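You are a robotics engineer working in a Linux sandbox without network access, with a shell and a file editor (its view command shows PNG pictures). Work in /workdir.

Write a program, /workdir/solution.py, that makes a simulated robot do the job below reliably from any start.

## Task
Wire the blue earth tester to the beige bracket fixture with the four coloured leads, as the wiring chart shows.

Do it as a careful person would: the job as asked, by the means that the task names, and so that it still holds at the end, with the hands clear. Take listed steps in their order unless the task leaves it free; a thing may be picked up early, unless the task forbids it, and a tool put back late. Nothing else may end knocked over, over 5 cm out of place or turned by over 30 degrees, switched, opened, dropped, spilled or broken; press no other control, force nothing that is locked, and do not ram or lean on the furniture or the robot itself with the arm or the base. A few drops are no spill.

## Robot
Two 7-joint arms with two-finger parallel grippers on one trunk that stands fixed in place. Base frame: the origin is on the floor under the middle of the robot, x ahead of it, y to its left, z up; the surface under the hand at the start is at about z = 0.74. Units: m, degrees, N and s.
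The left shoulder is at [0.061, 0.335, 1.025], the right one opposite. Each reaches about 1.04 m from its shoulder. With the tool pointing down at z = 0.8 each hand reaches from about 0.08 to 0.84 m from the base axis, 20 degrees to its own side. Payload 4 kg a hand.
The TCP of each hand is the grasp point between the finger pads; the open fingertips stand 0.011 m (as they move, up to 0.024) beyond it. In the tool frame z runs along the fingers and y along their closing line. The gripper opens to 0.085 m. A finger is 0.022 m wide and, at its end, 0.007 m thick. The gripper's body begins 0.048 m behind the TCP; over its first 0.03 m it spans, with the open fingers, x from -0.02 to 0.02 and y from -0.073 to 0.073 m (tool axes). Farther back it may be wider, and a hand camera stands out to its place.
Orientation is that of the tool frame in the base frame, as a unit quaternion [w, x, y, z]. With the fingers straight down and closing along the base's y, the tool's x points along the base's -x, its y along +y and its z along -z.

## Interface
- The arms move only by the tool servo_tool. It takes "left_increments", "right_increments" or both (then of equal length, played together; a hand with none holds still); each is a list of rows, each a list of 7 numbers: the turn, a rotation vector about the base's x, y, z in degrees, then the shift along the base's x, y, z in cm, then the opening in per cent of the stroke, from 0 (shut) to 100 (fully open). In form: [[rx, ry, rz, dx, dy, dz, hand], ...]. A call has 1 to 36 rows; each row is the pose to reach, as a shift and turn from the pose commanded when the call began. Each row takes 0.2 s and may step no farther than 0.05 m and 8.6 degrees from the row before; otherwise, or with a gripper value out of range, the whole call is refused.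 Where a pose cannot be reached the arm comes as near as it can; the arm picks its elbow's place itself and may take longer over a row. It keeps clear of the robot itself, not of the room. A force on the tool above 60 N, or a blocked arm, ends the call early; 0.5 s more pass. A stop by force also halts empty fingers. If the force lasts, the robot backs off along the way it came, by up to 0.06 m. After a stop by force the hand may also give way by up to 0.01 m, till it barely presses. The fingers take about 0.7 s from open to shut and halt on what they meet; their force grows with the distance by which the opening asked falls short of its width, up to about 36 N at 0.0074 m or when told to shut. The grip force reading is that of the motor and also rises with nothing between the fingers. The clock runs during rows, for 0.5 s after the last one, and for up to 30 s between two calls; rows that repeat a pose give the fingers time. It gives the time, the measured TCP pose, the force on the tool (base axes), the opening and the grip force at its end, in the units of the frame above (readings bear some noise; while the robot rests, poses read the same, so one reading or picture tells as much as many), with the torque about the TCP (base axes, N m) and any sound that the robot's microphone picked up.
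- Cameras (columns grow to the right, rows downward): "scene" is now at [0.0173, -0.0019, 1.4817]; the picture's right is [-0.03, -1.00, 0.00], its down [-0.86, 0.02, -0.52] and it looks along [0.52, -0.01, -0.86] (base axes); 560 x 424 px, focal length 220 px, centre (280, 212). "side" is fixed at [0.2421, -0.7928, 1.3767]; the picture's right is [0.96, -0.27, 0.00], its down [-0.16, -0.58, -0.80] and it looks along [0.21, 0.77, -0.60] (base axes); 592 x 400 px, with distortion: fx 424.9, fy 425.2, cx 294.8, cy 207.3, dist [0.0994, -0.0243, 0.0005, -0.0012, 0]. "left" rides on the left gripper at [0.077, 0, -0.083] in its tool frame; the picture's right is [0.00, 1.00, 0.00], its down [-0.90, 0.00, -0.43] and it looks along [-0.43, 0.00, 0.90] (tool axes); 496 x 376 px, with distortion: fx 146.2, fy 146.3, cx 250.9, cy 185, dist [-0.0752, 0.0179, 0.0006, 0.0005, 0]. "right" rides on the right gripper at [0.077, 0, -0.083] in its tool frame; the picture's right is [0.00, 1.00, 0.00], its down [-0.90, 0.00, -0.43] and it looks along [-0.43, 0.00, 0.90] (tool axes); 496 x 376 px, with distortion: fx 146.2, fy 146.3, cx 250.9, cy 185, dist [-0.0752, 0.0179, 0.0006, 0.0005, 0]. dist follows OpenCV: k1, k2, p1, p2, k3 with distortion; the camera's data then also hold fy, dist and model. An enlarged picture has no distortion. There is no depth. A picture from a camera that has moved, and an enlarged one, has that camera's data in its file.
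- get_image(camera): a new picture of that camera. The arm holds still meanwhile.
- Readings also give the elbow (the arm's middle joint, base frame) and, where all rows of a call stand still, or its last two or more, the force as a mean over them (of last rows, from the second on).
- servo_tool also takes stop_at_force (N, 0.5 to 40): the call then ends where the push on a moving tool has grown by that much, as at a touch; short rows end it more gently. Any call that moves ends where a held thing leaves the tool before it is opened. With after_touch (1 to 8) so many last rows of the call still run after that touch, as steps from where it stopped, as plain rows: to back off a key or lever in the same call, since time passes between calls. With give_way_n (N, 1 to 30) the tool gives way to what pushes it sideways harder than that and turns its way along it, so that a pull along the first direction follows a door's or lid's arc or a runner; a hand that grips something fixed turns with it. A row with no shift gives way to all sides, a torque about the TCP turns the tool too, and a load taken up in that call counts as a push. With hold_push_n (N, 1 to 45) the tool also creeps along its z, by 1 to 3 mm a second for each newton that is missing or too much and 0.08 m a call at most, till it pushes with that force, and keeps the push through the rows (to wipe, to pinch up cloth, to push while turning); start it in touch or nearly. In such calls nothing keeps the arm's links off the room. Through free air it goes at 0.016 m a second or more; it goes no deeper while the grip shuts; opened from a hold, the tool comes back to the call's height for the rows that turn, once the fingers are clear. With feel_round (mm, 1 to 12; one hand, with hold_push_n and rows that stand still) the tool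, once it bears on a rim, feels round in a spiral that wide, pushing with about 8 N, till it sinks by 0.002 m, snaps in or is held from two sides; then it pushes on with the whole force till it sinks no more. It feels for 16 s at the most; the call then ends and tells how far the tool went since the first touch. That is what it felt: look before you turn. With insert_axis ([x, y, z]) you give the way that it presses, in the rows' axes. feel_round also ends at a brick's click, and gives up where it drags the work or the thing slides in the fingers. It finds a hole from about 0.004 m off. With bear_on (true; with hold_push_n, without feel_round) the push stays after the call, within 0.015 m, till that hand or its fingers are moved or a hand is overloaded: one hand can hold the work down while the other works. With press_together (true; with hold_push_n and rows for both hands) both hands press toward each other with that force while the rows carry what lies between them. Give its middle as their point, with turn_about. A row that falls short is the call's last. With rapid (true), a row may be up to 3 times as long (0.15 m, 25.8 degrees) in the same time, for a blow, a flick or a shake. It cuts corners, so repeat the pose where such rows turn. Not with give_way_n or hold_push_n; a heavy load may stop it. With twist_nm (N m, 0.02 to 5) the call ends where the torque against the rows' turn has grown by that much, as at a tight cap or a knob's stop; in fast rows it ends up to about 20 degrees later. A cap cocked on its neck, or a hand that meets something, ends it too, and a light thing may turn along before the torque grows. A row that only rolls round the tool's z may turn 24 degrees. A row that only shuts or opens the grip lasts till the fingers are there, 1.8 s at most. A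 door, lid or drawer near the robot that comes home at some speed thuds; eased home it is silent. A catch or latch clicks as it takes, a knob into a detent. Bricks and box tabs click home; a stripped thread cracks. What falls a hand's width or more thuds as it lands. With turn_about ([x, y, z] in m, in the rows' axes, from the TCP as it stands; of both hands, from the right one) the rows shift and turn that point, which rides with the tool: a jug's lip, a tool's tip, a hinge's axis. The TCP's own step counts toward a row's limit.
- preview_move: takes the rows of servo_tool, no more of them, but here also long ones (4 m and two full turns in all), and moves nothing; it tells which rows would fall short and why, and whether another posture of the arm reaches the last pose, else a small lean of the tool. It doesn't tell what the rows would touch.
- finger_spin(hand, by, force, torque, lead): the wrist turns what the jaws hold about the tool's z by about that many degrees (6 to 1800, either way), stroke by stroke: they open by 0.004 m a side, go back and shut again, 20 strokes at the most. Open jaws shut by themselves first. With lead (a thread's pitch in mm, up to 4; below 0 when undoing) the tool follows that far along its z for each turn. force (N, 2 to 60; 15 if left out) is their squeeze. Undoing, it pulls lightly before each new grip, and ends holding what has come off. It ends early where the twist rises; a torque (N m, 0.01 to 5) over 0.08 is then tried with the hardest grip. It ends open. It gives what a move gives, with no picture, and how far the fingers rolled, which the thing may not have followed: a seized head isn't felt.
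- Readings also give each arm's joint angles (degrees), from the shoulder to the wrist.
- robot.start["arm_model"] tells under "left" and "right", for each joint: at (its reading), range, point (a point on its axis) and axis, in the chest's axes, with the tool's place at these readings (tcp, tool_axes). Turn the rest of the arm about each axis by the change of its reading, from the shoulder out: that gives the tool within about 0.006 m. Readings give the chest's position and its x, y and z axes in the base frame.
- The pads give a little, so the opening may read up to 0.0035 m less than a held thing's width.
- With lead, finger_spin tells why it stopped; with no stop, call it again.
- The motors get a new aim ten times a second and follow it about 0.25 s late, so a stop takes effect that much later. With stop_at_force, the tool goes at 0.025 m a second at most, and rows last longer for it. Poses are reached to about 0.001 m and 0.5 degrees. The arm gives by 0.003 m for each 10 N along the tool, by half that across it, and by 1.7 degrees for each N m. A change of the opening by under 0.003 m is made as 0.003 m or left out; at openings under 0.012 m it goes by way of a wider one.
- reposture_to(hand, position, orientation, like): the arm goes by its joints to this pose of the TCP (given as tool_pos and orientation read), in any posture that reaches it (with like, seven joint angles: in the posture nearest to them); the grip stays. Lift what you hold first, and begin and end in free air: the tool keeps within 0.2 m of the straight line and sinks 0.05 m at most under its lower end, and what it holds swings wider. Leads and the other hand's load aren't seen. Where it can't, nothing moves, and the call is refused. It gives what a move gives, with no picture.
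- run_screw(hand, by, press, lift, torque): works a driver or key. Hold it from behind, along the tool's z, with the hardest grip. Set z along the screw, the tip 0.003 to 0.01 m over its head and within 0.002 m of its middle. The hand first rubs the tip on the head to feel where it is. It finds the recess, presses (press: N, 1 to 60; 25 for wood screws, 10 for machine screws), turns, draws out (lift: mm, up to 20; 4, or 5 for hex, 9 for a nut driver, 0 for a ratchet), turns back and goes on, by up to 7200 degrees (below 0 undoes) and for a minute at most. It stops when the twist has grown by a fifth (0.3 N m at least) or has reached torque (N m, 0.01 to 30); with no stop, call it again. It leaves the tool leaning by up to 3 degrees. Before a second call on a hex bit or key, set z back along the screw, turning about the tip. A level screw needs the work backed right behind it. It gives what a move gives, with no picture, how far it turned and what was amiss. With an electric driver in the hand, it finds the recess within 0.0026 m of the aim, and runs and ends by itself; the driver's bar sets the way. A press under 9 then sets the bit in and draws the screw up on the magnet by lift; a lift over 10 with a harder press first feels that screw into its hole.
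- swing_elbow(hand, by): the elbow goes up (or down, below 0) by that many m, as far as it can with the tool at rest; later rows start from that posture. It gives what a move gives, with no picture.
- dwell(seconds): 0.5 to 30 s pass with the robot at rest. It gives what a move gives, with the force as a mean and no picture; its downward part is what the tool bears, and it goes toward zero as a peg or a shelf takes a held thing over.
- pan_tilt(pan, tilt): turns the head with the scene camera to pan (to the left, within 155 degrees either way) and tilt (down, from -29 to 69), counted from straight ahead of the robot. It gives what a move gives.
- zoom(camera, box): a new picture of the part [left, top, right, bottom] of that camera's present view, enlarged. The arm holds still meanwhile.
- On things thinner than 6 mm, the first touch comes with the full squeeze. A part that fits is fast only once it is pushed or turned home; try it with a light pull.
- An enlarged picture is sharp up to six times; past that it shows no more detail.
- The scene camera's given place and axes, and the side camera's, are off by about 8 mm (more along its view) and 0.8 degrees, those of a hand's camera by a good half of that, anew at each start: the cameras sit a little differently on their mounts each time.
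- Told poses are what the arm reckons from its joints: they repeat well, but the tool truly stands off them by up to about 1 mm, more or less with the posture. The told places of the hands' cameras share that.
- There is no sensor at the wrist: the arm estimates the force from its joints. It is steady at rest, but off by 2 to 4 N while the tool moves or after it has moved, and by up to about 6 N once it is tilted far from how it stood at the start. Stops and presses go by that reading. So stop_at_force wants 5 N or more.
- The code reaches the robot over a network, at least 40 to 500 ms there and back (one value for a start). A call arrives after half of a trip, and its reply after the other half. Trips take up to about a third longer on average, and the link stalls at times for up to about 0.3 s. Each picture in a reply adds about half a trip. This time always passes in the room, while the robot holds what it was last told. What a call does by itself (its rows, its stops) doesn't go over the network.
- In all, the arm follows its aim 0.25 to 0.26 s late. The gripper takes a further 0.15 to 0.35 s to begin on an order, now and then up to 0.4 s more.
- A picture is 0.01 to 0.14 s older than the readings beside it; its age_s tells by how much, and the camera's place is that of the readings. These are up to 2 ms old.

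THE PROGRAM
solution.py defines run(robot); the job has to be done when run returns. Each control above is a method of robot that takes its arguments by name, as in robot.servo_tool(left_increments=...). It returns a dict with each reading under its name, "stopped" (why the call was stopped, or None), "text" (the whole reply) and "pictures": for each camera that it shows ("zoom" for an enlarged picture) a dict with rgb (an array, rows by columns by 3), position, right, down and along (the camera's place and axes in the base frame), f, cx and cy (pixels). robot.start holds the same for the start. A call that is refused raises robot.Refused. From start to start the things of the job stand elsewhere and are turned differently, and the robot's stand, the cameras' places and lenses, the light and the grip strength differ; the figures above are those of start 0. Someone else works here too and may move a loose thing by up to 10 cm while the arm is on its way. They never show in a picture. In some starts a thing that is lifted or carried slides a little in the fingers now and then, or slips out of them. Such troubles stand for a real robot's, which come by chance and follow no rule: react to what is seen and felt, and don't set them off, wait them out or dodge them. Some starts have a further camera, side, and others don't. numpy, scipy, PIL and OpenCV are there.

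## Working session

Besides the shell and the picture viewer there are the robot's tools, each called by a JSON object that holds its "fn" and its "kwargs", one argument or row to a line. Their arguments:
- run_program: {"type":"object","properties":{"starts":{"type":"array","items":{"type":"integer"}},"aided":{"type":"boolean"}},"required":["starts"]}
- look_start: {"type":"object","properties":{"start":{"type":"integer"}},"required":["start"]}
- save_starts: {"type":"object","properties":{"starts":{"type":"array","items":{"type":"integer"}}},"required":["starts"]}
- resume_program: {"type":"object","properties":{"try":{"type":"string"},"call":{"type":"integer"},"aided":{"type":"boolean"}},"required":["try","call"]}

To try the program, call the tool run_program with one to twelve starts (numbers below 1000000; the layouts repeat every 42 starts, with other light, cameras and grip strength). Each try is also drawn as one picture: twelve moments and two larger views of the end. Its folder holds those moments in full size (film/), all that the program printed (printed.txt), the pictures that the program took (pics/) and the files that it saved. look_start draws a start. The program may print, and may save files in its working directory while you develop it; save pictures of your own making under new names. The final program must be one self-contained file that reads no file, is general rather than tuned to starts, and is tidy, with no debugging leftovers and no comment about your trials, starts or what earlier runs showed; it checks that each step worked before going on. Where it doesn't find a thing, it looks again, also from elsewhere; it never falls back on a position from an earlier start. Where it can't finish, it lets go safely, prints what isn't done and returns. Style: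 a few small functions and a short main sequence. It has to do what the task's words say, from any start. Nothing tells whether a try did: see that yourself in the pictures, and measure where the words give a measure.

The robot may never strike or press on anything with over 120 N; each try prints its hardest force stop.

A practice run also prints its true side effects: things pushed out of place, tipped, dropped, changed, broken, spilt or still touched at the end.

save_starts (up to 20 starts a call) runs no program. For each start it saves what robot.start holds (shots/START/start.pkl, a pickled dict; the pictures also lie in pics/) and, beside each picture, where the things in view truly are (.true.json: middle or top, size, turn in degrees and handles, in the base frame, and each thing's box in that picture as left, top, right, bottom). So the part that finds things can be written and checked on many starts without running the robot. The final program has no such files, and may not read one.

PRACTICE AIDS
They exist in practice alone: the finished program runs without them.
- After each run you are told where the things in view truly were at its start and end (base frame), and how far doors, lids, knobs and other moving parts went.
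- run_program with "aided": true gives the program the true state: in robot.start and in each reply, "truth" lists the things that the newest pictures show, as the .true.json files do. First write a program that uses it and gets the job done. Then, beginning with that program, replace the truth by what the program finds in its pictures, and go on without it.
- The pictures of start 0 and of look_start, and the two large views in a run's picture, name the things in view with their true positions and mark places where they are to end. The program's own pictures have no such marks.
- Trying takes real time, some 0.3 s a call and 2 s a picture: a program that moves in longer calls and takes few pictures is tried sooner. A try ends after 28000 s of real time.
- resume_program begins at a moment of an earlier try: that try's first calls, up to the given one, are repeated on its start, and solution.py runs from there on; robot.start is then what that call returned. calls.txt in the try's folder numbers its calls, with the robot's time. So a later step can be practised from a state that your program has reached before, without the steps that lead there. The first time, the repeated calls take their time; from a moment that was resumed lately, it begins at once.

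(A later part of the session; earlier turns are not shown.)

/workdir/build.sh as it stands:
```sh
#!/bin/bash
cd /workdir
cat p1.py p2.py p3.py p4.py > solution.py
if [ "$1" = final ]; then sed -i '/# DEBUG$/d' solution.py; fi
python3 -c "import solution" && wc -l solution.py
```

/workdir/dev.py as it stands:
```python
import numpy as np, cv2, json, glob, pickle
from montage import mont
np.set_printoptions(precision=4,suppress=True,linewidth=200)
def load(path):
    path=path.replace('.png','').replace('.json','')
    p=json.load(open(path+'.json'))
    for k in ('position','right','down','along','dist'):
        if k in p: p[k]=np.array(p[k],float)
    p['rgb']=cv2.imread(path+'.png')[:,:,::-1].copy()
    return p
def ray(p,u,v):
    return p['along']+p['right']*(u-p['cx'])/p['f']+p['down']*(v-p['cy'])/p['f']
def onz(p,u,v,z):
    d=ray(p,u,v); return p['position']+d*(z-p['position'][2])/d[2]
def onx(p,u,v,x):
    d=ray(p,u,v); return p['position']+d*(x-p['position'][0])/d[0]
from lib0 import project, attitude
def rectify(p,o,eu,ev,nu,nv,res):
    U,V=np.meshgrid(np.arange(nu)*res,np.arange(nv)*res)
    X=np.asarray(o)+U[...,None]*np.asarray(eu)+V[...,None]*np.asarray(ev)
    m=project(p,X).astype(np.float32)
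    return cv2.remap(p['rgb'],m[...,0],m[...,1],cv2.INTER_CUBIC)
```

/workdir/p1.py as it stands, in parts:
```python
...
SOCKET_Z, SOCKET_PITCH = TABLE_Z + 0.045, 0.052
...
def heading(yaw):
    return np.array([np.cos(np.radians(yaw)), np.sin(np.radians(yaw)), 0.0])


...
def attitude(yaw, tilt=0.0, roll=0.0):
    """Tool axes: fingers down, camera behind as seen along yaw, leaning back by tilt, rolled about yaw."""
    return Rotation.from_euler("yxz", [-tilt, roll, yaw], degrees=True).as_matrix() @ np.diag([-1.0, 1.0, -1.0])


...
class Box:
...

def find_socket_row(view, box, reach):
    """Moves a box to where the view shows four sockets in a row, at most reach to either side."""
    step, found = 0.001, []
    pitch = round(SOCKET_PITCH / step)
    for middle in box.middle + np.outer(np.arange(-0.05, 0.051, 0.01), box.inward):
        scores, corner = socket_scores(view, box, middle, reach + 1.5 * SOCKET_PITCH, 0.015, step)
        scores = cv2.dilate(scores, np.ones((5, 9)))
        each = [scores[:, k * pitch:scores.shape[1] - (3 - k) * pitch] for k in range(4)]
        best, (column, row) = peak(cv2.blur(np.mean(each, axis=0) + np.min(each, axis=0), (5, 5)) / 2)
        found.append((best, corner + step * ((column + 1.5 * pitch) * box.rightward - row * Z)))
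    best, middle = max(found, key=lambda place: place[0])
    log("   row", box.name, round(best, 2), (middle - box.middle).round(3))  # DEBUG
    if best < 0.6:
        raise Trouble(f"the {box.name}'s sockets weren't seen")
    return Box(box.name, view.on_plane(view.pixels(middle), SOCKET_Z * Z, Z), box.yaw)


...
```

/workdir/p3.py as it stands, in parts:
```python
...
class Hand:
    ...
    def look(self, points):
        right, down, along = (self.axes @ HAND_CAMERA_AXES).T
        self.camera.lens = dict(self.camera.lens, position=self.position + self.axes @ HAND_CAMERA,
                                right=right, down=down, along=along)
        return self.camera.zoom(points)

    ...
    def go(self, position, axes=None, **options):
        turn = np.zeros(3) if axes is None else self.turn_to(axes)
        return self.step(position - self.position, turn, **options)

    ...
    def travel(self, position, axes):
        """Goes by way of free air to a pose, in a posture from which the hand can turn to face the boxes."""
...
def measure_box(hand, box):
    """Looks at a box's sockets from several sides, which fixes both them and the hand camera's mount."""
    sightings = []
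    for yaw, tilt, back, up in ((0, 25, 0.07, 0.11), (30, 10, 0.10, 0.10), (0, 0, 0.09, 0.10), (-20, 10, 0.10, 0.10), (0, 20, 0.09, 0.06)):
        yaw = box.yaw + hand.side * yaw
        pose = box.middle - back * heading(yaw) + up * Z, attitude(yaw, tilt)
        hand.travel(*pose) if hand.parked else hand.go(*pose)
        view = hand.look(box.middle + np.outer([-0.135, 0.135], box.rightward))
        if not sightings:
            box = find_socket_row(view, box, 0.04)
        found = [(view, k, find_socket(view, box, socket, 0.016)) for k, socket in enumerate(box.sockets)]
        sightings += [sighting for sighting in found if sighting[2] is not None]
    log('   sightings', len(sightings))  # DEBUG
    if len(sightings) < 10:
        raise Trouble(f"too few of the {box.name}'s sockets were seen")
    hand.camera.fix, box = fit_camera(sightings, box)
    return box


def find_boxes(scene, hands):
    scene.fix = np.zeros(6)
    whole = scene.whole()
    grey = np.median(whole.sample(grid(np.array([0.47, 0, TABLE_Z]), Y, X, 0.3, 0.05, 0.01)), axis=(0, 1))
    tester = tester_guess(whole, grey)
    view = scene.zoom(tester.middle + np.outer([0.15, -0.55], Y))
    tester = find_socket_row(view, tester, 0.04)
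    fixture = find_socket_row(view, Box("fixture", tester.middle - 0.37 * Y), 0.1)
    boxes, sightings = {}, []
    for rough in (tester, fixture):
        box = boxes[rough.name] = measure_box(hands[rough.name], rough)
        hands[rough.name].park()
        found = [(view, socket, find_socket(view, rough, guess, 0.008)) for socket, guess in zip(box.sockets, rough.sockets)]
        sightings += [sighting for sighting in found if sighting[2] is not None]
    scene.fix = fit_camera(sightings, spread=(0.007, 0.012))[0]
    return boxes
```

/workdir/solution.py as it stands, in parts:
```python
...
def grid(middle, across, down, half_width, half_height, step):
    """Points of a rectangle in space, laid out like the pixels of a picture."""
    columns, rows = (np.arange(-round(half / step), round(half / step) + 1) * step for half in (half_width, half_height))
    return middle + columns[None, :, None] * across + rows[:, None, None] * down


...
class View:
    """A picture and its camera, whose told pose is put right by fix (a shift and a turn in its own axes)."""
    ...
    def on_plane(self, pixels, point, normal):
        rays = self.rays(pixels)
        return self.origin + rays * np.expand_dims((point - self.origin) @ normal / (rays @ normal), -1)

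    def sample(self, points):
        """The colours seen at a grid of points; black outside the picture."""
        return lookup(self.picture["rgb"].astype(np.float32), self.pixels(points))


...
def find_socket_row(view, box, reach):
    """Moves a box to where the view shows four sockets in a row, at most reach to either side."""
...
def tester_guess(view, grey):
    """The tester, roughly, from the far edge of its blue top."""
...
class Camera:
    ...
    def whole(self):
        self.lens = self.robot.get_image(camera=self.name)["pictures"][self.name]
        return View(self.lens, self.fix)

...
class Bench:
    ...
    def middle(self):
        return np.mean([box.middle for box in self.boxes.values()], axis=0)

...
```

```bash
cd /workdir; cat p4.py
```

```text
class Bench:
    """What is known of the job: the boxes, the chart and the plugs that are home."""

    def __init__(self, robot):
        self.robot = robot
        self.scene = Camera(robot, "scene")
        self.hands = {"tester": Hand(robot, "left"), "fixture": Hand(robot, "right")}
        self.boxes, self.chart, self.seated = {}, {}, set()
        self.tries, self.failures = Counter(), Counter()        # for each end: in all, and in a row

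    def get_to_know(self, pan, tilt):
        self.park()
        self.robot.pan_tilt(pan=pan, tilt=tilt)
        self.boxes = find_boxes(self.scene, self.hands)
        board = grid(self.middle + 0.2 * X + 0.18 * Z, -Y, -Z, 0.16, 0.085, 0.001)
        self.chart = read_chart(self.scene.zoom(board), board)

    def park(self):
        for hand in self.hands.values():
            hand.park()

    @property
    def middle(self):
        return np.mean([box.middle for box in self.boxes.values()], axis=0)

    def home(self, colour, name):
        """A lead's plug as it sits in its socket of that box."""
        return Plug(colour, self.boxes[name].socket(self.chart[colour, name]), self.boxes[name].inward)

    @property
    def solids(self):
        return [box.corners for box in self.boxes.values()] + [self.home(*end).bounds for end in self.seated]

    def survey(self, also_by_hand=False):
        """The leads as the head sees them, and if asked as the hands see them from above."""
        middle = np.append(self.middle[:2] + [(BOX_DEPTH - BENCH_FRONT) / 2, 0], TABLE_Z)
        depth, half = (BOX_DEPTH + BENCH_FRONT) / 2 + 0.01, BENCH_HALF_WIDTH / 2
        views = []
        self.park()
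        for hand in self.hands.values():
            area = grid(middle + hand.side * (half - 0.02) * Y, X, Y, depth, half + 0.02, 0.01)
            views.append(self.scene.zoom(area))
            if also_by_hand:
                hand.travel(np.array([min(middle[0], 0.55), middle[1] + hand.side * half, 1.05]), attitude(30 * hand.side))
                views.append(hand.look(area))
                hand.park()
        return TopView(views, middle, depth, BENCH_HALF_WIDTH, self.solids)

    def clearance(self, position, axes):
        """From the hand at this pose to the boxes and the plugs in them."""
        gaps = [box.distance(position + HAND_SHAPE @ axes.T).min() for box in self.boxes.values()]
        if self.seated:
            plugs = np.array([self.home(*end).at(np.linspace(0, 0.05, 6)) for end in self.seated])
            gaps += [block_distance((plugs - position) @ axes, *block).min() - FLANGE for block in HAND_BLOCKS]
        return min(gaps)

    def can_pose(self, hand, position, axes, margin=0.0):
        """Whether the hand can come down to this pose from above."""
        return (hand.reaches(position, axes, 2 * margin) and hand.reaches(np.append(position[:2], TRAVEL_Z), axes, 2 * margin)
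                and all(self.clearance(position + up * Z, axes) > 0.005 + margin for up in (0, HOVER)))

    def can_connect(self, hand, top, plug, margin=0.0):
        pose = firm_grasp(plug)
        return (-40 < hand.outward(pose[1]) < 165 and lies_free(top, plug.colour, *pose, margin)
                and self.can_pose(hand, *pose, margin))


# ---------------------------------------------------------------- taking and carrying

TILT = 10               # the hand leans back from the boxes by this much
GRASP_BEHIND, GRASP_DEPTH = 0.017, 0.02         # the pads' middle from the barrel's front; the plug's axis from the TCP
OPEN, HOVER, LIFT = 0.022, 0.035, 0.065
CARRY_FORCE = 12


def firm_grasp(plug):
    """The tool pose that takes a plug as it is held for plugging in."""
    axes = attitude(yaw_of(plug.axis), TILT)
    return plug.at(GRASP_BEHIND) - GRASP_DEPTH * axes[:, 2], axes


def lies_free(top, colour, position, axes, margin=0.0):
    """Whether no other lead is between the fingers or under them, but for cables that their tips pass over."""
    prints = grid(position + FINGERTIP * axes[:, 2], axes[:, 1], axes[:, 0], 0.016, 0.012, 0.004)
    touching = prints[..., 2] < TABLE_Z + 0.0035
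    touching[:, 3:6] = True
    return min(top.room(colour, prints[touching]), top.room(colour, prints, plugs_only=True)) > 0.003 + margin


def hover(bench, hand, position, axes):
    """Looks at what lies under a planned grasp now."""
    hand.grip(OPEN)
    hand.travel(position + HOVER * Z, axes)
    spot = position + FINGERTIP * axes[:, 2]
    view = hand.look(grid(spot, axes[:, 0], axes[:, 1], 0.04, 0.04, 0.04))
    return view, TopView([view], spot, 0.06, 0.06, bench.solids)


def close_at(hand, position, axes, least, most):
    """Comes down on a thing that is between least and most wide, and grips it."""
    hand.go(position + 0.02 * Z, axes, settle=1)
    if hand.go(position, axes, pace=0.003, stop_at_force=8):
        log("      touched", round(1000 * (hand.position[2] - position[2]), 1))  # DEBUG
        if hand.position[2] > position[2] + 0.0025:
            raise Trouble("the fingers met something on their way down")
        hand.go(position, axes)
    hand.grip(0)
    log("      width", hand.width, hand.reading[hand.name + "_gripper_force"], ((hand.position - position) * 1000).round(1), hand.force)  # DEBUG
    if not least < hand.width < most:
        raise Trouble(f"the fingers shut to {hand.width * 1000:.1f} mm")


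def take_plug(bench, hand, plug):
    """Takes a lying plug firmly by its barrel; gives the plug in tool axes."""
    view, top = hover(bench, hand, *firm_grasp(plug))
    found = [near for near in top.plugs(plug.colour) if np.linalg.norm(near.front - plug.front) < 0.025]
    if not found:
        raise Trouble(f"the {plug.colour} plug isn't where it was seen")
    log("      scene-hand", ((found[0].front - plug.front) * 1000).round(1), round(yaw_of(found[0].axis) - yaw_of(plug.axis)))  # DEBUG
    plug, share = fit_plug(view, found[0], np.array([0.004, 0.004, 0.0015, 4, 8]))
    log("      fit", plug.front.round(4), plug.axis.round(3), round(share, 2))  # DEBUG
    if share < 0.5 or not bench.can_connect(hand, top, plug, margin=-0.002):
        raise Trouble(f"the {plug.colour} plug doesn't lie free")
    position, axes = firm_grasp(plug)
    close_at(hand, position + (PLUG_Z - plug.at(GRASP_BEHIND)[2]) * Z, axes, 0.0105, 0.0145)
    return plug.moved(hand.axes.T, -hand.axes.T @ hand.position)


def carry(hand, *poses):
    width = hand.width
    for position, axes in poses:
        if hand.go(position, axes, stop_at_force=CARRY_FORCE) or hand.width < 0.6 * width:
            raise Trouble("the lead caught on something or slipped out")


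def set_down(hand, position, axes):
    """Lays what the hand holds down at this pose, or on what is in the way there."""
    if hand.width > 0.0015:
        hand.go(np.append(position[:2], max(hand.position[2], position[2] + LIFT)), axes, stop_at_force=CARRY_FORCE)
        hand.step((position[2] - hand.position[2]) * Z, pace=0.004, stop_at_force=6)
    let_go(hand)


def let_go(hand):
    hand.grip(OPEN)
    hand.step(-HOVER * hand.axes[:, 2])


# ---------------------------------------------------------------- plugging in

STAND_OFF = 0.012       # of the pin's tip from the face while it is aimed
SEARCH = [(0, 0), (0, 0.0012), (0, -0.0012), (0.0012, 0), (-0.0012, 0)]     # across and up, where the pin is tried


def plugging_axes(hand, home):
    """The hand's attitude at a socket, rolled toward its shoulder as far as its reach asks for."""
    for roll in range(0, 41, 5):
        axes = attitude(yaw_of(home.axis), TILT, roll * np.sign(home.front[1] - hand.shoulder[1]))
        if hand.stretch(home.front - GRASP_DEPTH * axes[:, 2], axes) < 0.715:
            break
    return axes


def pose_for(held, tip, home, axes):
    """The tool pose near axes that has the held plug's tip there, in line with the socket."""
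    axes = Rotation.from_rotvec(np.cross(axes @ held.axis, home.axis)).as_matrix() @ axes
    return tip - axes @ held.at(-PIN), axes


def tip_of(hand, held):
    return hand.position + hand.axes @ held.at(-PIN)


def look_at_held(hand, held):
    """Finds how the plug sits in the fingers now."""
    guess = held.moved(hand.axes, hand.position)
    view = hand.look(guess.at(np.array([-PIN - 0.025, PLUG_LENGTH + 0.006])))
    plug, share = fit_plug(view, guess, np.array([0.003, 0.002, 0.002, 6, 3]), held=True)
    held = plug.moved(hand.axes.T, -hand.axes.T @ hand.position)
    log("      held", (held.front * 1000).round(1), np.degrees(held.axis[1:]).round(1), round(share, 2), hand.width)  # DEBUG
    if share < 0.55:
        raise Trouble(f"the {held.colour} plug has shifted in the fingers")
    return view, held


def feel_face(hand, held, mouth, home, axes):
    """How far beyond the mouth's supposed place the pin meets the socket's rim. An odd touch is repeated."""
    for _ in range(2):
        hand.go(*pose_for(held, mouth + 0.005 * Z - 0.005 * home.axis, home, axes), settle=1)
        touched = hand.step(0.016 * home.axis, pace=0.0007, stop_at_force=5)
        beyond = (tip_of(hand, held) - mouth) @ home.axis
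        log("      touch", round(beyond * 1000, 1), touched, hand.force)  # DEBUG
        if not touched:
            raise Trouble("the pin didn't meet the box")
        hand.step(-0.003 * home.axis)
        if beyond > -0.0015:
            break
    return beyond


def aim(bench, hand, held, box, home, axes):
    """Finds the socket's mouth as the held pin has to take it: its bearing by sight, its distance by touch."""
    hand.go(*pose_for(held, home.front - STAND_OFF * home.axis, home, axes), settle=2)
    view, held = look_at_held(hand, held)
    if bench.clearance(*pose_for(held, home.at(-PIN), home, axes)) < 0.001:
        raise Trouble(f"the {held.colour} plug sits too deep in the fingers")
    pixel = find_socket(view, box, home.front, 0.003, radius=0.005)
    mouth = home.front if pixel is None else view.on_plane(pixel, home.front, home.axis)
    log("      socket", None if pixel is None else ((mouth - home.front) * 1000).round(1))  # DEBUG
    ray = mouth - view.origin
    return held, mouth + ray * feel_face(hand, held, mouth, home, axes) / (ray @ home.axis)


def push_home(hand, held, mouth, home):
    """Pushes step by step, yielding to side loads, and eases off again; tells whether the plug snapped in."""
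    def depth():
        return (tip_of(hand, held) - mouth) @ home.axis

    unloaded = hand.force
    hand.step((0.011 - depth()) * home.axis, pace=0.001, stop_at_force=8)
    aimed, snapped = hand.position, False
    for _ in range(24):
        load = hand.force - unloaded
        push = -load @ home.axis
        log("      push", ((tip_of(hand, held) - mouth) * 1000).round(1), load.round(0), "snap" in hand.reading["text"])  # DEBUG
        if snapped or push > (14 if depth() < 0.003 else 46) or depth() > PIN + 0.006:
            break
        snapped = "snap" in hand.reading["text"]        # one more step then takes the barrel up to the face
        shift = 0.002 * home.axis + 0.0002 * (load + push * home.axis)
        aimed = hand.position if hand.step(shift, pace=0.0012, settle=1) else aimed + shift
    snapped = snapped or "snap" in hand.reading["text"]
    hand.step(hand.position - aimed, pace=0.003)
    log("      eased", ((tip_of(hand, held) - mouth) * 1000).round(1), (hand.force - unloaded).round(0), "snap" in hand.reading["text"])  # DEBUG
    return snapped


def insert(bench, hand, held, box, home, axes):
    for across, up in SEARCH:
        held, mouth = aim(bench, hand, held, box, home, axes)
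        hand.go(*pose_for(held, mouth + across * box.rightward + up * Z - 0.002 * home.axis, home, axes), settle=3)
        if push_home(hand, held, mouth, home):
            return
        hand.step((home.front - tip_of(hand, held)) @ home.axis * home.axis - 0.006 * home.axis, pace=0.003)
    raise Trouble(f"the {held.colour} plug didn't go in")


def is_home(hand, home):
    """Whether the hand's camera shows the plug in its socket, with its barrel against the face."""
    plug, share = fit_plug(hand.look(home.bounds), home, np.array([0.004, 0.002, 0.001, 2, 2]))
    log("      home?", ((plug.front - home.front) * 1000).round(1), np.degrees(plug.axis[1:]).round(1), round(share, 2))  # DEBUG
    return share > 0.45 and np.linalg.norm(plug.front - home.front) < 0.003


def connect(bench, end):
    hand, box, home = bench.hands[end.name], bench.boxes[end.name], bench.home(*end.key)
    held = take_plug(bench, hand, end.plug)
    start, axes = (hand.position, hand.axes), plugging_axes(hand, home)
    lifted = start[0] + LIFT * Z
    drawn_back = lifted - max(0, 0.09 - (box.middle - lifted) @ box.inward) * box.inward
    before, above = (pose_for(held, home.front - back * home.axis + 0.028 * Z, home, axes) for back in (0.055, STAND_OFF))
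    try:
        carry(hand, (lifted, None), (drawn_back, None), before)
        held = look_at_held(hand, held)[1]
        carry(hand, above)
        insert(bench, hand, held, box, home, axes)
    except Trouble:
        if hand.width > 0.0015 and box.distance(hand.position) < 0.06:
            hand.step(0.03 * (Z - box.inward), stop_at_force=CARRY_FORCE)
        set_down(hand, *start)
        raise
    let_go(hand)
    bench.seated.add(end.key)
    is_home(hand, home)  # DEBUG


# ---------------------------------------------------------------- laying an end where it can be taken

@dataclass
class End:
    """A lead's end that is not home yet."""
    name: str               # of the box that it goes to
    plug: Plug
    cable: np.ndarray       # points 1 cm apart, from the plug on
    seen: bool              # else the plug is only guessed from where its cable vanishes

    @property
    def key(self):
        return self.plug.colour, self.name


def free_places(bench, top, end):
    """Places near a loose plug where its hand could take it firmly, the best first."""
    def cost(place):
        room = top.room(place.colour, place.at(np.linspace(-0.01, 0.06, 8)))
        ahead, inward, _ = (home.front - place.front) * [1, hand.side, 1]
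        return (np.linalg.norm(place.front - end.plug.front) - 0.1 * place.axis @ end.plug.axis + np.random.uniform(0, 0.03)
                + 5 * max(0, 0.045 - room) + 4 * max(0, 0.12 - ahead) + 1.5 * max(0, inward))

    hand, home = bench.hands[end.name], bench.home(*end.key)
    places = [Plug(home.colour, end.plug.front + shift, heading(hand.side * yaw))
              for shift in grid(0, X, Y, 0.24, 0.24, 0.03).reshape(-1, 3) for yaw in (45, 75, 105)
              if np.linalg.norm(shift) > 0.035 and end.plug.front[0] + shift[0] > home.front[0] - BENCH_FRONT + 0.07]
    return [place for place in sorted(places, key=cost) if bench.can_connect(hand, top, place, margin=0.008)]


def light_grasps(end):
    """Tool poses that take an end by its barrel or else by its cable, each after its distance from the plug's front."""
    for roll, behind in product((0, 10, -10, 20, -20), (0.015, 0.004, 0.027)) if end.seen else ():
        axes = attitude(yaw_of(end.plug.axis), 0, roll)
        yield behind, end.plug.at(behind) - (FINGERTIP - 0.0027) * axes[:, 2], axes
    for k in range(2, len(end.cable) - 2):
        position = np.append(end.cable[k, :2], TABLE_Z + FINGERTIP - 0.0003)
        yield PLUG_LENGTH + 0.01 * k, position, attitude(yaw_of(end.cable[k - 1] - end.cable[k + 1]))


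def way_to(place, plug, behind, position, axes):
    """Tool poses that bring a plug to a place: as one with the fingers if it is near them, else in tow."""
    angle = (yaw_of(place.axis) - yaw_of(plug.axis) + 180) % 360 - 180
    lead = (position - plug.front) * [1, 1, 0]
    shift = place.front - plug.front + Rotation.from_euler("z", angle, degrees=True).apply(lead) - lead
    if behind > 0.11:
        pull = unit(place.front - plug.front)
        angle, shift = 0, place.front - plug.front + pull * np.linalg.norm(lead) - lead
        if pull @ unit(lead) < 0.6:
            return []
    return [(position + part * shift, Rotation.from_euler("z", part * angle, degrees=True).as_matrix() @ axes)
            for part in np.linspace(0, 1, 8)]


def plan_laying(bench, top, end, nearest, crowded):
    """A hand and the poses from which and to which it moves an end to a free place, or None.

    It takes the lead at least nearest from the plug's front, and only if crowded does it risk taking others with it.
    """
    colour, places = end.plug.colour, free_places(bench, top, end)
    anchors = [bench.home(*key).front for key in bench.seated if key[0] == colour]
    span = np.linalg.norm(np.subtract(*(bench.home(colour, name).front for name in bench.boxes)))
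    length = max(0.01 * len(end.cable), end.seen * (span + 0.04))
    hands = sorted(bench.hands.values(), key=lambda hand: hand is not bench.hands[end.name])
    for (behind, position, axes), hand, flip in product(light_grasps(end), hands, (1, -1)):
        start = position, axes * [flip, flip, 1]
        if behind < nearest or not (crowded or lies_free(top, colour, *start)) or not bench.can_pose(hand, *start):
            continue
        for way in filter(None, (way_to(place, end.plug, behind, *start) for place in places)):
            goal = way[-1]
            taut = any(np.linalg.norm(goal[0] - anchor) > max(length - behind, np.linalg.norm(start[0] - anchor)) for anchor in anchors)
            if (not taut and goal[0][0] > bench.middle[0] - BENCH_FRONT + 0.04 and lies_free(top, colour, *goal)
                    and bench.can_pose(hand, *goal) and all(bench.can_pose(hand, pose[0] + LIFT * Z, pose[1]) for pose in way)):
                log("      lay", hand.name, f"{behind:.3f}{'C' * crowded}", "roll", round(np.degrees(np.arcsin(start[1][2, 1]))), start[0].round(3), round(yaw_of(-start[1][:, 0])), goal[0].round(3), round(yaw_of(-goal[1][:, 0])))  # DEBUG
                return hand, start, goal
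    return None


def lay_free(bench, colour, hand, start, goal):
    position, axes = start
    top = hover(bench, hand, position, axes)[1]
    offsets = (top.points[top.masks[colour] > 0] - position - (FINGERTIP - 0.003) * axes[:, 2]) @ axes
    beside = offsets[(np.abs(offsets[:, 0]) < 0.008) & (np.abs(offsets[:, 1]) < 0.015), 1]
    if len(beside) < 10:
        raise Trouble(f"the {colour} lead isn't where it was seen")
    position = position + np.median(beside) * axes[:, 1] * [1, 1, 0]
    log("      beside", round(1000 * np.median(beside), 1), len(beside))  # DEBUG
    if bench.clearance(position, axes) <= 0:
        raise Trouble(f"the {colour} lead lies too near a box")
    close_at(hand, position, axes, 0.0018, 0.02)
    try:
        carry(hand, (hand.position + LIFT * Z, None), (goal[0] + LIFT * Z, goal[1]))
    except Trouble:
        set_down(hand, *start)
        raise
    set_down(hand, goal[0] + 0.001 * Z, goal[1])


# ---------------------------------------------------------------- the job

def loose_ends(bench, top):
    ends = []
    for colour in HUES:
        names = [name for name in bench.boxes if (colour, name) not in bench.seated]
        plugs = top.plugs(colour)[:len(names)] if names else []
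        found = [(plug, top.trace(plug), True) for plug in plugs]
        known = plugs + [bench.home(*key) for key in bench.seated if key[0] == colour]
        if len(known) == 1 and len(cable := top.trace(known[0])[:7:-1]) > 4:
            axis = unit(cable[1] - cable[4])
            found.append((Plug(colour, np.append(cable[0, :2], PLUG_Z) + PLUG_LENGTH * axis, axis), cable, False))
        if len(found) == len(names):
            ends += [End(name, *parts) for name, parts in zip(names, sorted(found, key=lambda parts: -parts[0].front[1]))]
    return ends


def is_ready(bench, top, end):
    return end.seen and not bench.failures[end.key] % 5 and bench.can_connect(bench.hands[end.name], top, end.plug)


def in_order(bench, top, ends):
    """Ends hemmed in by a box are freed first. Then comes a begun lead, then the one nearest the boxes.
    Both ends of a lead are freed before it is begun, from the end that pulls the other along."""
    def rank(end):
        ready = is_ready(bench, top, end)
        hemmed_in = not ready and bench.boxes[end.name].distance(end.plug.front) < 0.09
        lead = [other.plug.front for other in ends if other.plug.colour == end.plug.colour]
        pull = sum(np.linalg.norm(front - bench.home(*end.key).front) for front in lead if front is not end.plug.front)
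        return bench.tries[end.key] // 4, not hemmed_in, len(lead), -np.mean(lead, axis=0)[0], ready, -pull
    return sorted(ends, key=rank)


def advance(bench):
    """Looks over the bench and does the next thing: plugs an end in, or lays it where it can be taken."""
    top = bench.survey()
    ends = loose_ends(bench, top)
    if sum(end.seen for end in ends) < len(bench.chart) - len(bench.seated):
        top = bench.survey(also_by_hand=True)
        ends = loose_ends(bench, top)
    for crowded, end in product((False, True), in_order(bench, top, ends)):
        log("==", round(max(h.reading["t"] for h in bench.hands.values())), *end.key, bench.tries[end.key], end.plug.front.round(3), round(yaw_of(end.plug.axis)), end.seen, len(ends))  # DEBUG
        ready = is_ready(bench, top, end)
        plan = not ready and plan_laying(bench, top, end, 0.05 * (bench.failures[end.key] % 5 - 1), crowded)
        if ready or plan:
            bench.tries[end.key] += 1
            bench.failures[end.key] += 1
            connect(bench, end) if ready else lay_free(bench, end.plug.colour, *plan)
            bench.failures[end.key] = 0
            return
        log("      NOPLAN")  # DEBUG
    bench.failures.clear()
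    raise Trouble("no loose end can be taken")


def inspect(bench):
    """Looks at every plug that should be home, and strikes off those that aren't."""
    for name, hand in bench.hands.items():
        for colour in sorted(HUES, key=lambda colour: bench.chart[colour, name]):
            home = bench.home(colour, name)
            axes = plugging_axes(hand, home)
            pose = home.at(GRASP_BEHIND) - (GRASP_DEPTH + HOVER) * axes[:, 2], axes
            hand.travel(*pose) if hand.parked else hand.go(*pose)
            if not is_home(hand, home):
                bench.seated.discard((colour, name))
        hand.park()


def attempt(bench, action, *arguments):
    """Does one step; if it fails, tells why and frees the hands."""
    try:
        action(*arguments)
    except (Trouble, bench.robot.Refused, cv2.error) as trouble:
        print("Trying again:", trouble)
        log("   TROUBLE", trouble)  # DEBUG
        for hand in bench.hands.values():
            if hand.opening == 0:
                let_go(hand)


def run(robot):
    if "RESUME" in globals(): robot.start = dict(robot.dwell(seconds=0.5), pictures={n: robot.get_image(camera=n)["pictures"][n] for n in ("scene", "left", "right")})  # DEBUG
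    bench = Bench(robot)
    if "RESUME" in globals(): RESUME(bench)  # DEBUG
    for pan, tilt in ((0, 52), (-12, 46), (12, 58)):
        if not bench.chart:
            attempt(bench, bench.get_to_know, pan, tilt)
    log(bench.boxes, bench.chart, [camera.fix.round(5).tolist() for camera in [hand.camera for hand in bench.hands.values()] + [bench.scene]])  # DEBUG
    for _ in range(40):
        if len(bench.seated) < len(bench.chart):
            attempt(bench, advance, bench)
            if len(bench.seated) == len(bench.chart):
                attempt(bench, inspect, bench)
    attempt(bench, bench.park)
    bench.chart and bench.survey()  # DEBUG
    undone = [f"{colour} to {label}" for (colour, name), label in bench.chart.items() if (colour, name) not in bench.seated]
    print("Not done: the boxes or the chart weren't made out." if not bench.chart else
          "Not done: " + ", ".join(undone) if undone else "All four leads are wired as the chart shows.")
```

```bash
cd /workdir; ./build.sh; ls shots/24 shots/24/pics; python3 - <<'E'
import json,glob
print(open(glob.glob('shots/24/pics/*scene.true.json')[0]).read()[:1500])
E
cat > t11.py <<'E'
import solution as S, numpy as np
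from dev import load
p=load('runs/019_start24/pics/006_scene'); whole=S.View(p)
grey = np.median(whole.sample(S.grid(np.array([0.47, 0, S.TABLE_Z]), S.Y, S.X, 0.3, 0.05, 0.01)), axis=(0, 1))
t=S.tester_guess(whole,grey); print(t)
v=S.View(load('runs/019_start24/pics/007_zoom'))
t=S.find_socket_row(v,t,0.04); print(t)
h=S.View(load('runs/019_start24/pics/011_zoom'))
for px in [(68,96),(187,97),(306,98),(426,99)]:
    print(h.on_plane(np.array(px,float),S.SOCKET_Z*S.Z,S.Z))
E
python3 t11.py; tail -3 log.txt
```

```text
1048 solution.py
shots/24:
pics
start.pkl

shots/24/pics:
000_left.json
000_left.png
000_left.true.json
000_right.json
000_right.png
000_right.true.json
000_scene.json
000_scene.png
000_scene.true.json
000_side.json
000_side.png
000_side.true.json
{"time_s": 0.0, "things": [{"name": "red test lead", "centre": [0.541, 0.084, 0.744], "corners": [[0.581, 0.308, 0.746], [0.581, 0.308, 0.746], [0.544, -0.142, 0.746], [0.544, -0.142, 0.746]], "top_z": 0.746, "box": [211, 200, 317, 214]}, {"name": "red plug", "centre": [0.592, 0.331, 0.746], "size": [0.013, 0.013, 0.056], "yaw": -26.0, "tilt": 90, "foot_top_z": [0.74, 0.753]}, {"name": "red plug", "centre": [0.553, -0.167, 0.746], "size": [0.013, 0.013, 0.056], "yaw": -160.0, "tilt": 90, "foot_top_z": [0.74, 0.753]}, {"name": "yellow test lead", "centre": [0.592, -0.084, 0.742], "corners": [[0.658, -0.351, 0.746], [0.53, 0.181, 0.746], [0.53, 0.181, 0.746], [0.658, -0.351, 0.746]], "top_z": 0.746, "box": [240, 189, 362, 212]}, {"name": "yellow plug", "centre": [0.533, 0.207, 0.746], "size": [0.013, 0.013, 0.056], "yaw": -7.0, "tilt": 90, "foot_top_z": [0.74, 0.753], "box": [227, 208, 240, 211]}, {"name": "yellow plug", "centre": [0.673, -0.371, 0.746], "size": [0.013, 0.013, 0.056], "yaw": -143.0, "tilt": 90, "foot_top_z":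 [0.74, 0.753]}, {"name": "green test lead", "centre": [0.361, 0.083, 0.743], "corners": [[0.406, 0.257, 0.746], [0.406, 0.257, 0.746], [0.335, -0.095, 0.746], [0.335, -0.095, 0.746]], "top_z": 0.746, "box": [216, 237, 308, 257]}, {"name": "green plug", "centre": [0.42, 0.279, 0.746], "size": [0.013, 0.013, 0.056], "yaw": -31.0, "tilt": 90, "foot_top_z": [0.74, 0.753], "box": [205, 229, 216, 237]}, {"name": "green plug", "centre": [0.339, -0.12, 0.746], "siz
Box(name='tester', middle=array([0.7079, 0.1794, 0.785 ]), yaw=0.0)
Box(name='tester', middle=array([0.695 , 0.1785, 0.785 ]), yaw=0.0)
[0.6306 0.0992 0.785 ]
[0.6312 0.151  0.785 ]
[0.6318 0.203  0.785 ]
[0.6323 0.2558 0.785 ]
   row tester 0.93 [-0.01  -0.01   0.007]
   row fixture 0.95 [-0.01  -0.003  0.002]
   row tester 0.9 [-0.02  -0.003  0.008]
```

```bash
cd /workdir; for d in runs/01[4569]_start*; do echo -n "$d: "; grep "row" $d/log.txt | sed -n 3,4p | tr '\n' ' '; grep -o "\[\[.*\]\]" $d/log.txt | head -1 | python3 -c "
import sys,numpy as np
try:
  a=np.array(eval(sys.stdin.read())); print((a[2]*[1000,1000,1000,57.3,57.3,57.3]).round(1))
except Exception as e: print()"; done; grep -h "scene-hand" runs/019*/log.txt | awk '{print}' | python3 -c "
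import sys,re,numpy as np
a=np.array([[float(x) for x in re.findall(r'-?\d+\.?\d*',l)] for l in sys.stdin]); print(len(a), np.abs(a).max(0), a.std(0))"
```

```text
runs/014_start0: 
runs/015_start1: 
runs/015_start10: 
runs/015_start11: 
runs/015_start12: 
runs/015_start2: 
runs/015_start3: 
runs/015_start4: 
runs/015_start5: 
runs/015_start6: 
runs/015_start7: 
runs/015_start8: 
runs/015_start9: 
runs/016_start11:    row tester 0.86 [-0.02  -0.008  0.005]    row fixture 0.93 [-0.02   0.001  0.007] 
runs/016_start12:    row tester 0.89 [-0.01  -0.016  0.002]    row fixture 0.93 [-0.02  -0.015  0.007] 
runs/016_start13:    row tester 0.9 [-0.02  -0.002 -0.002]    row fixture 0.94 [-0.03   0.006  0.002] 
runs/016_start14:    row tester 0.89 [0.02  0.009 0.002]    row fixture 0.94 [0.01  0.001 0.   ] 
runs/016_start15:    row tester 0.9 [0.    0.008 0.007]    row fixture 0.92 [0.    0.004 0.008] 
runs/016_start16:    row tester 0.9 [-0.01  -0.012  0.001]    row fixture 0.96 [-0.01  -0.006  0.003] 
runs/016_start17:    row tester 0.88 [ 0.     0.004 -0.   ]    row fixture 0.96 [-0.01  -0.     0.007] 
runs/016_start18:    row tester 0.89 [ 0.     0.002 -0.   ]    row fixture 0.94 [-0.01  -0.012  0.008] 
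runs/016_start19:    row tester 0.88 [0.01  0.001 0.003]    row fixture 0.95 [ 0.    -0.002  0.011] 
runs/016_start5:    row tester 0.92 [ 0.04  -0.014 -0.009]    row fixture 0.96 [ 0.02  -0.011  0.004] 
runs/019_start13:    row tester 0.9 [-0.02  -0.002 -0.003]    row fixture 0.95 [-0.03   0.006  0.002] [-1.5  4.6 -0.4 -0.8 -0.2 -0.5]
runs/019_start14:    row tester 0.9 [0.02  0.009 0.002]    row fixture 0.95 [0.01  0.001 0.001] [ -4.1  -1.5 -19.5   0.4  -0.3   0.2]
runs/019_start15:    row tester 0.89 [0.    0.008 0.007]    row fixture 0.94 [0.    0.004 0.008] [-2.8 -0.3 -7.   0.1 -0.3 -0.6]
runs/019_start2:    row tester 0.88 [0.    0.017 0.007]    row fixture 0.95 [0.    0.02  0.005] [-4.8 -1.8  4.1  0.2 -0.8 -0. ]
runs/019_start20:    row tester 0.84 [-0.02  -0.002  0.007]    row fixture 0.96 [-0.01  -0.014  0.004] [ 0.7  2.3 -3.1 -0.3  0.3 -0.4]
runs/019_start21:    row tester 0.91 [-0.02   0.013  0.001]    row fixture 0.94 [-0.02   0.026 -0.002] [-4.   3.4  7.9 -0.6 -0.9  0.1]
runs/019_start22:    row tester 0.86 [-0.01  -0.012 -0.003]    row fixture 0.96 [-0.01  -0.011 -0.002] [ 4.6  3.6  3.3 -0.5  0.6  0.9]
runs/019_start23:    row tester 0.88 [ 0.    -0.011  0.006]    row fixture 0.92 [ 0.02  -0.013 -0.003] [ 4.4 -2.4  3.6  0.3  0.5 -0.8]
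runs/019_start24:    row tester 0.46 [0.04  0.04  0.004]    row tester 0.9 [-0.02  -0.004  0.009] [0. 0. 0. 0. 0. 0.]
runs/019_start3:    row tester 0.92 [ 0.02   0.006 -0.003]    row fixture 0.96 [ 0.02  -0.006  0.002] [-1.5 -4.1 -8.1  0.8 -0.1  0.4]
runs/019_start5:    row tester 0.92 [ 0.04  -0.014 -0.009]    row fixture 0.96 [ 0.02  -0.011  0.004] [ 5.4 -6.  21.1  1.1  0.2  0.1]
runs/019_start8:    row tester 0.91 [0.01  0.002 0.   ]    row fixture 0.94 [ 0.    -0.012  0.016] [ 0.4 -1.8 -4.4  0.4  0.2  0.5]
89 [ 8.3  7.   0.  10. ] [2.12658906 3.73552976 0.         3.78036041]grep: runs/014_start0/log.txt: No such file or directory
grep: runs/014_start0/log.txt: No such file or directory
```

```bash
cd /workdir; python3 - <<'E'
s=open('p1.py').read()
s=s.replace('''    """Moves a box to where the view shows four sockets in a row, at most reach to either side."""''','''    """Moves a box to where the view shows four sockets in a row, at most 0.1 m from where it is thought to be."""''')
s=s.replace("def find_socket_row(view, box, reach):","def find_socket_row(view, box):")
s=s.replace("np.arange(-0.05, 0.051, 0.01)","np.linspace(-0.1, 0.1, 21)")
s=s.replace("middle, reach + 1.5 * SOCKET_PITCH, 0.015","middle, 0.1 + 1.5 * SOCKET_PITCH, 0.015")
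open('p1.py','w').write(s)
s=open('p3.py').read()
old=s[s.index("    sightings = []\n    for yaw, tilt, back, up"):s.index("        found = [(view, k,")]
new='''    hand.travel(box.middle - 0.1 * box.inward + 0.11 * Z, attitude(box.yaw, 25))
    box, sightings = find_socket_row(hand.look(grid(box.middle, X, Y, 0.08, 0.14, 0.02)), box), []
    for yaw, tilt, back, up in ((0, 25, 0.07, 0.11), (30, 10, 0.10, 0.10), (0, 0, 0.09, 0.10), (-20, 10, 0.10, 0.10), (0, 20, 0.09, 0.06)):
        yaw = box.yaw + hand.side * yaw
        hand.go(box.middle - back * heading(yaw) + up * Z, attitude(yaw, tilt))
        view = hand.look(box.middle + np.outer([-0.135, 0.135], box.rightward))
'''
s=s.replace(old,new)
s=s.replace("find_socket_row(view, tester, 0.04)","find_socket_row(view, tester)").replace("tester.middle - 0.37 * Y), 0.1)","tester.middle - 0.37 * Y))")
open('p3.py','w').write(s)
E
./build.sh; cat > t11.py <<'E'
import solution as S, numpy as np, glob, time
from dev import load
for d in sorted(glob.glob('runs/019_start*')+glob.glob('runs/016_start*')):
    open('log.txt','w')
    t0=time.time()
    p=load(d+'/pics/006_scene'); whole=S.View(p)
    grey = np.median(whole.sample(S.grid(np.array([0.47, 0, S.TABLE_Z]), S.Y, S.X, 0.3, 0.05, 0.01)), axis=(0, 1))
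    t=S.tester_guess(whole,grey)
    zs=sorted(glob.glob(d+'/pics/*_zoom.png'))
    v=S.View(load(zs[0]))
    t=S.find_socket_row(v,t); f=S.find_socket_row(v,S.Box('fixture',t.middle-0.37*S.Y))
    h=S.View(load(zs[1]))
    t2=S.find_socket_row(h,t)
    print(d,t.middle.round(3),f.middle.round(3),t2.middle.round(3),open('log.txt').read().replace('\n',' '),round(time.time()-t0,1))
E
python3 t11.py
```

```text
1046 solution.pyTraceback (most recent call last):
  File "/workdir/t11.py", line 6, in <module>
    p=load(d+'/pics/006_scene'); whole=S.View(p)
  File "/workdir/dev.py", line 6, in load
    p=json.load(open(path+'.json'))
                ~~~~^^^^^^^^^^^^^^
FileNotFoundError: [Errno 2] No such file or directory: 'runs/016_start11/pics/006_scene.json'
```

```bash
cd /workdir; sed -i "s#p=load(d+'/pics/006_scene')#p=load(sorted(glob.glob(d+'/pics/*_scene.png'))[1])#" t11.py; python3 t11.py
```

```text
runs/016_start11 [0.651 0.033 0.785] [ 0.651 -0.323  0.785] [0.636 0.024 0.785]    row tester 0.9 [-0.01  -0.001  0.009]    row fixture 0.96 [-0.01   0.018  0.011]    row tester 0.87 [-0.02  -0.009  0.005]  0.1
runs/016_start12 [0.686 0.043 0.785] [ 0.691 -0.309  0.785] [0.678 0.027 0.785]    row tester 0.9 [-0.01  -0.001  0.012]    row fixture 0.94 [-0.01   0.025  0.016]    row tester 0.89 [-0.01  -0.016  0.002]  0.1
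runs/016_start13 [0.657 0.072 0.785] [ 0.655 -0.284  0.785] [0.635 0.071 0.785]    row tester 0.92 [-0.01   0.001  0.009]    row fixture 0.94 [-0.01   0.017  0.008]    row tester 0.9 [-0.02  -0.002 -0.002]  0.1
runs/016_start14 [0.671 0.065 0.785] [ 0.672 -0.276  0.785] [0.694 0.074 0.785]    row tester 0.93 [ 0.01  -0.    -0.001]    row fixture 0.96 [0.    0.029 0.001]    row tester 0.89 [0.02  0.008 0.002]  0.1
runs/016_start15 [0.681 0.066 0.785] [ 0.677 -0.279  0.785] [0.689 0.075 0.785]    row tester 0.92 [0.01  0.    0.001]    row fixture 0.95 [-0.01   0.028  0.007]    row tester 0.9 [0.    0.008 0.007]  0.1
runs/016_start16 [ 0.591 -0.013  0.785] [ 0.59  -0.367  0.785] [ 0.582 -0.025  0.785]    row tester 0.92 [-0.01   0.     0.009]    row fixture 0.97 [-0.01   0.021  0.011]    row tester 0.9 [-0.01  -0.013  0.001]  0.1
runs/016_start17 [0.687 0.021 0.785] [ 0.684 -0.328  0.785] [0.687 0.025 0.785]    row tester 0.94 [-0.01  -0.     0.016]    row fixture 0.97 [-0.01   0.025  0.007]    row tester 0.88 [ 0.     0.004 -0.   ]  0.1
runs/016_start18 [0.633 0.029 0.785] [ 0.634 -0.314  0.785] [0.633 0.032 0.785]    row tester 0.94 [ 0.01  -0.    -0.003]    row fixture 0.97 [ 0.01   0.023 -0.011]    row tester 0.89 [ 0.     0.002 -0.   ]  0.1
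runs/016_start19 [0.573 0.03  0.785] [ 0.571 -0.319  0.785] [0.587 0.031 0.785]    row tester 0.93 [0.    0.001 0.004]    row fixture 0.97 [ 0.01   0.015 -0.015]    row tester 0.88 [0.01  0.002 0.003]  0.1
runs/016_start5 [0.505 0.034 0.785] [ 0.507 -0.318  0.785] [0.533 0.021 0.785]    row tester 0.89 [0.    0.    0.006]    row fixture 0.91 [0.    0.02  0.003]    row tester 0.92 [ 0.04  -0.014 -0.009]  0.1
runs/019_start13 [0.659 0.073 0.785] [ 0.655 -0.284  0.785] [0.635 0.072 0.785]    row tester 0.92 [-0.02   0.001  0.016]    row fixture 0.94 [-0.01   0.016  0.007]    row tester 0.9 [-0.02  -0.002 -0.003]  0.1
runs/019_start14 [0.671 0.065 0.785] [ 0.672 -0.276  0.785] [0.694 0.074 0.785]    row tester 0.93 [ 0.01  -0.    -0.001]    row fixture 0.96 [0.    0.029 0.001]    row tester 0.9 [0.02  0.008 0.002]  0.1
runs/019_start15 [0.681 0.066 0.785] [ 0.677 -0.279  0.785] [0.689 0.075 0.785]    row tester 0.92 [0.01  0.    0.001]    row fixture 0.95 [-0.01   0.028  0.007]    row tester 0.89 [0.    0.008 0.007]  0.1
runs/019_start2 [0.628 0.155 0.785] [ 0.626 -0.192  0.785] [0.637 0.173 0.785]    row tester 0.91 [ 0.    -0.     0.008]    row fixture 0.92 [-0.01   0.025  0.01 ]    row tester 0.88 [0.    0.016 0.007]  0.1
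runs/019_start20 [ 0.695 -0.019  0.785] [ 0.69  -0.366  0.785] [ 0.682 -0.021  0.785]    row tester 0.85 [-0.01   0.001  0.011]    row fixture 0.91 [-0.01   0.026  0.005]    row tester 0.84 [-0.02  -0.002  0.007]  0.1
runs/019_start21 [0.6   0.058 0.785] [ 0.603 -0.302  0.785] [0.58  0.072 0.785]    row tester 0.9 [-0.01  -0.001  0.01 ]    row fixture 0.94 [-0.01   0.017  0.016]    row tester 0.91 [-0.02   0.013  0.001]  0.1
runs/019_start22 [0.548 0.089 0.785] [ 0.554 -0.265  0.785] [0.535 0.077 0.785]    row tester 0.82 [ 0.    -0.003  0.003]    row fixture 0.87 [0.    0.019 0.009]    row tester 0.86 [-0.01  -0.012 -0.003]  0.1
runs/019_start23 [0.676 0.037 0.785] [ 0.671 -0.311  0.785] [0.683 0.026 0.785]    row tester 0.92 [-0.01  -0.     0.016]    row fixture 0.94 [-0.02   0.029  0.016]    row tester 0.88 [ 0.    -0.011  0.006]  0.1
runs/019_start24 [0.695 0.178 0.785] [ 0.692 -0.186  0.785] [0.631 0.177 0.785]    row tester 0.9 [-0.02  -0.003  0.008]    row fixture 0.94 [-0.01   0.008  0.007]    row tester 0.84 [-0.06  -0.002 -0.005]  0.1
runs/019_start3 [0.611 0.12  0.785] [ 0.615 -0.222  0.785] [0.627 0.125 0.785]    row tester 0.92 [ 0.02   0.    -0.008]    row fixture 0.95 [ 0.01   0.026 -0.007]    row tester 0.92 [ 0.02   0.005 -0.003]  0.1
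runs/019_start5 [0.505 0.034 0.785] [ 0.507 -0.318  0.785] [0.533 0.021 0.785]    row tester 0.89 [0.    0.    0.006]    row fixture 0.91 [0.    0.019 0.003]    row tester 0.92 [ 0.04  -0.014 -0.009]  0.1
runs/019_start8 [0.671 0.031 0.785] [ 0.676 -0.315  0.785] [0.681 0.033 0.785]    row tester 0.93 [ 0.02  -0.001 -0.015]    row fixture 0.97 [ 0.02   0.017 -0.016]    row tester 0.91 [0.01  0.002 0.   ]  0.1
```

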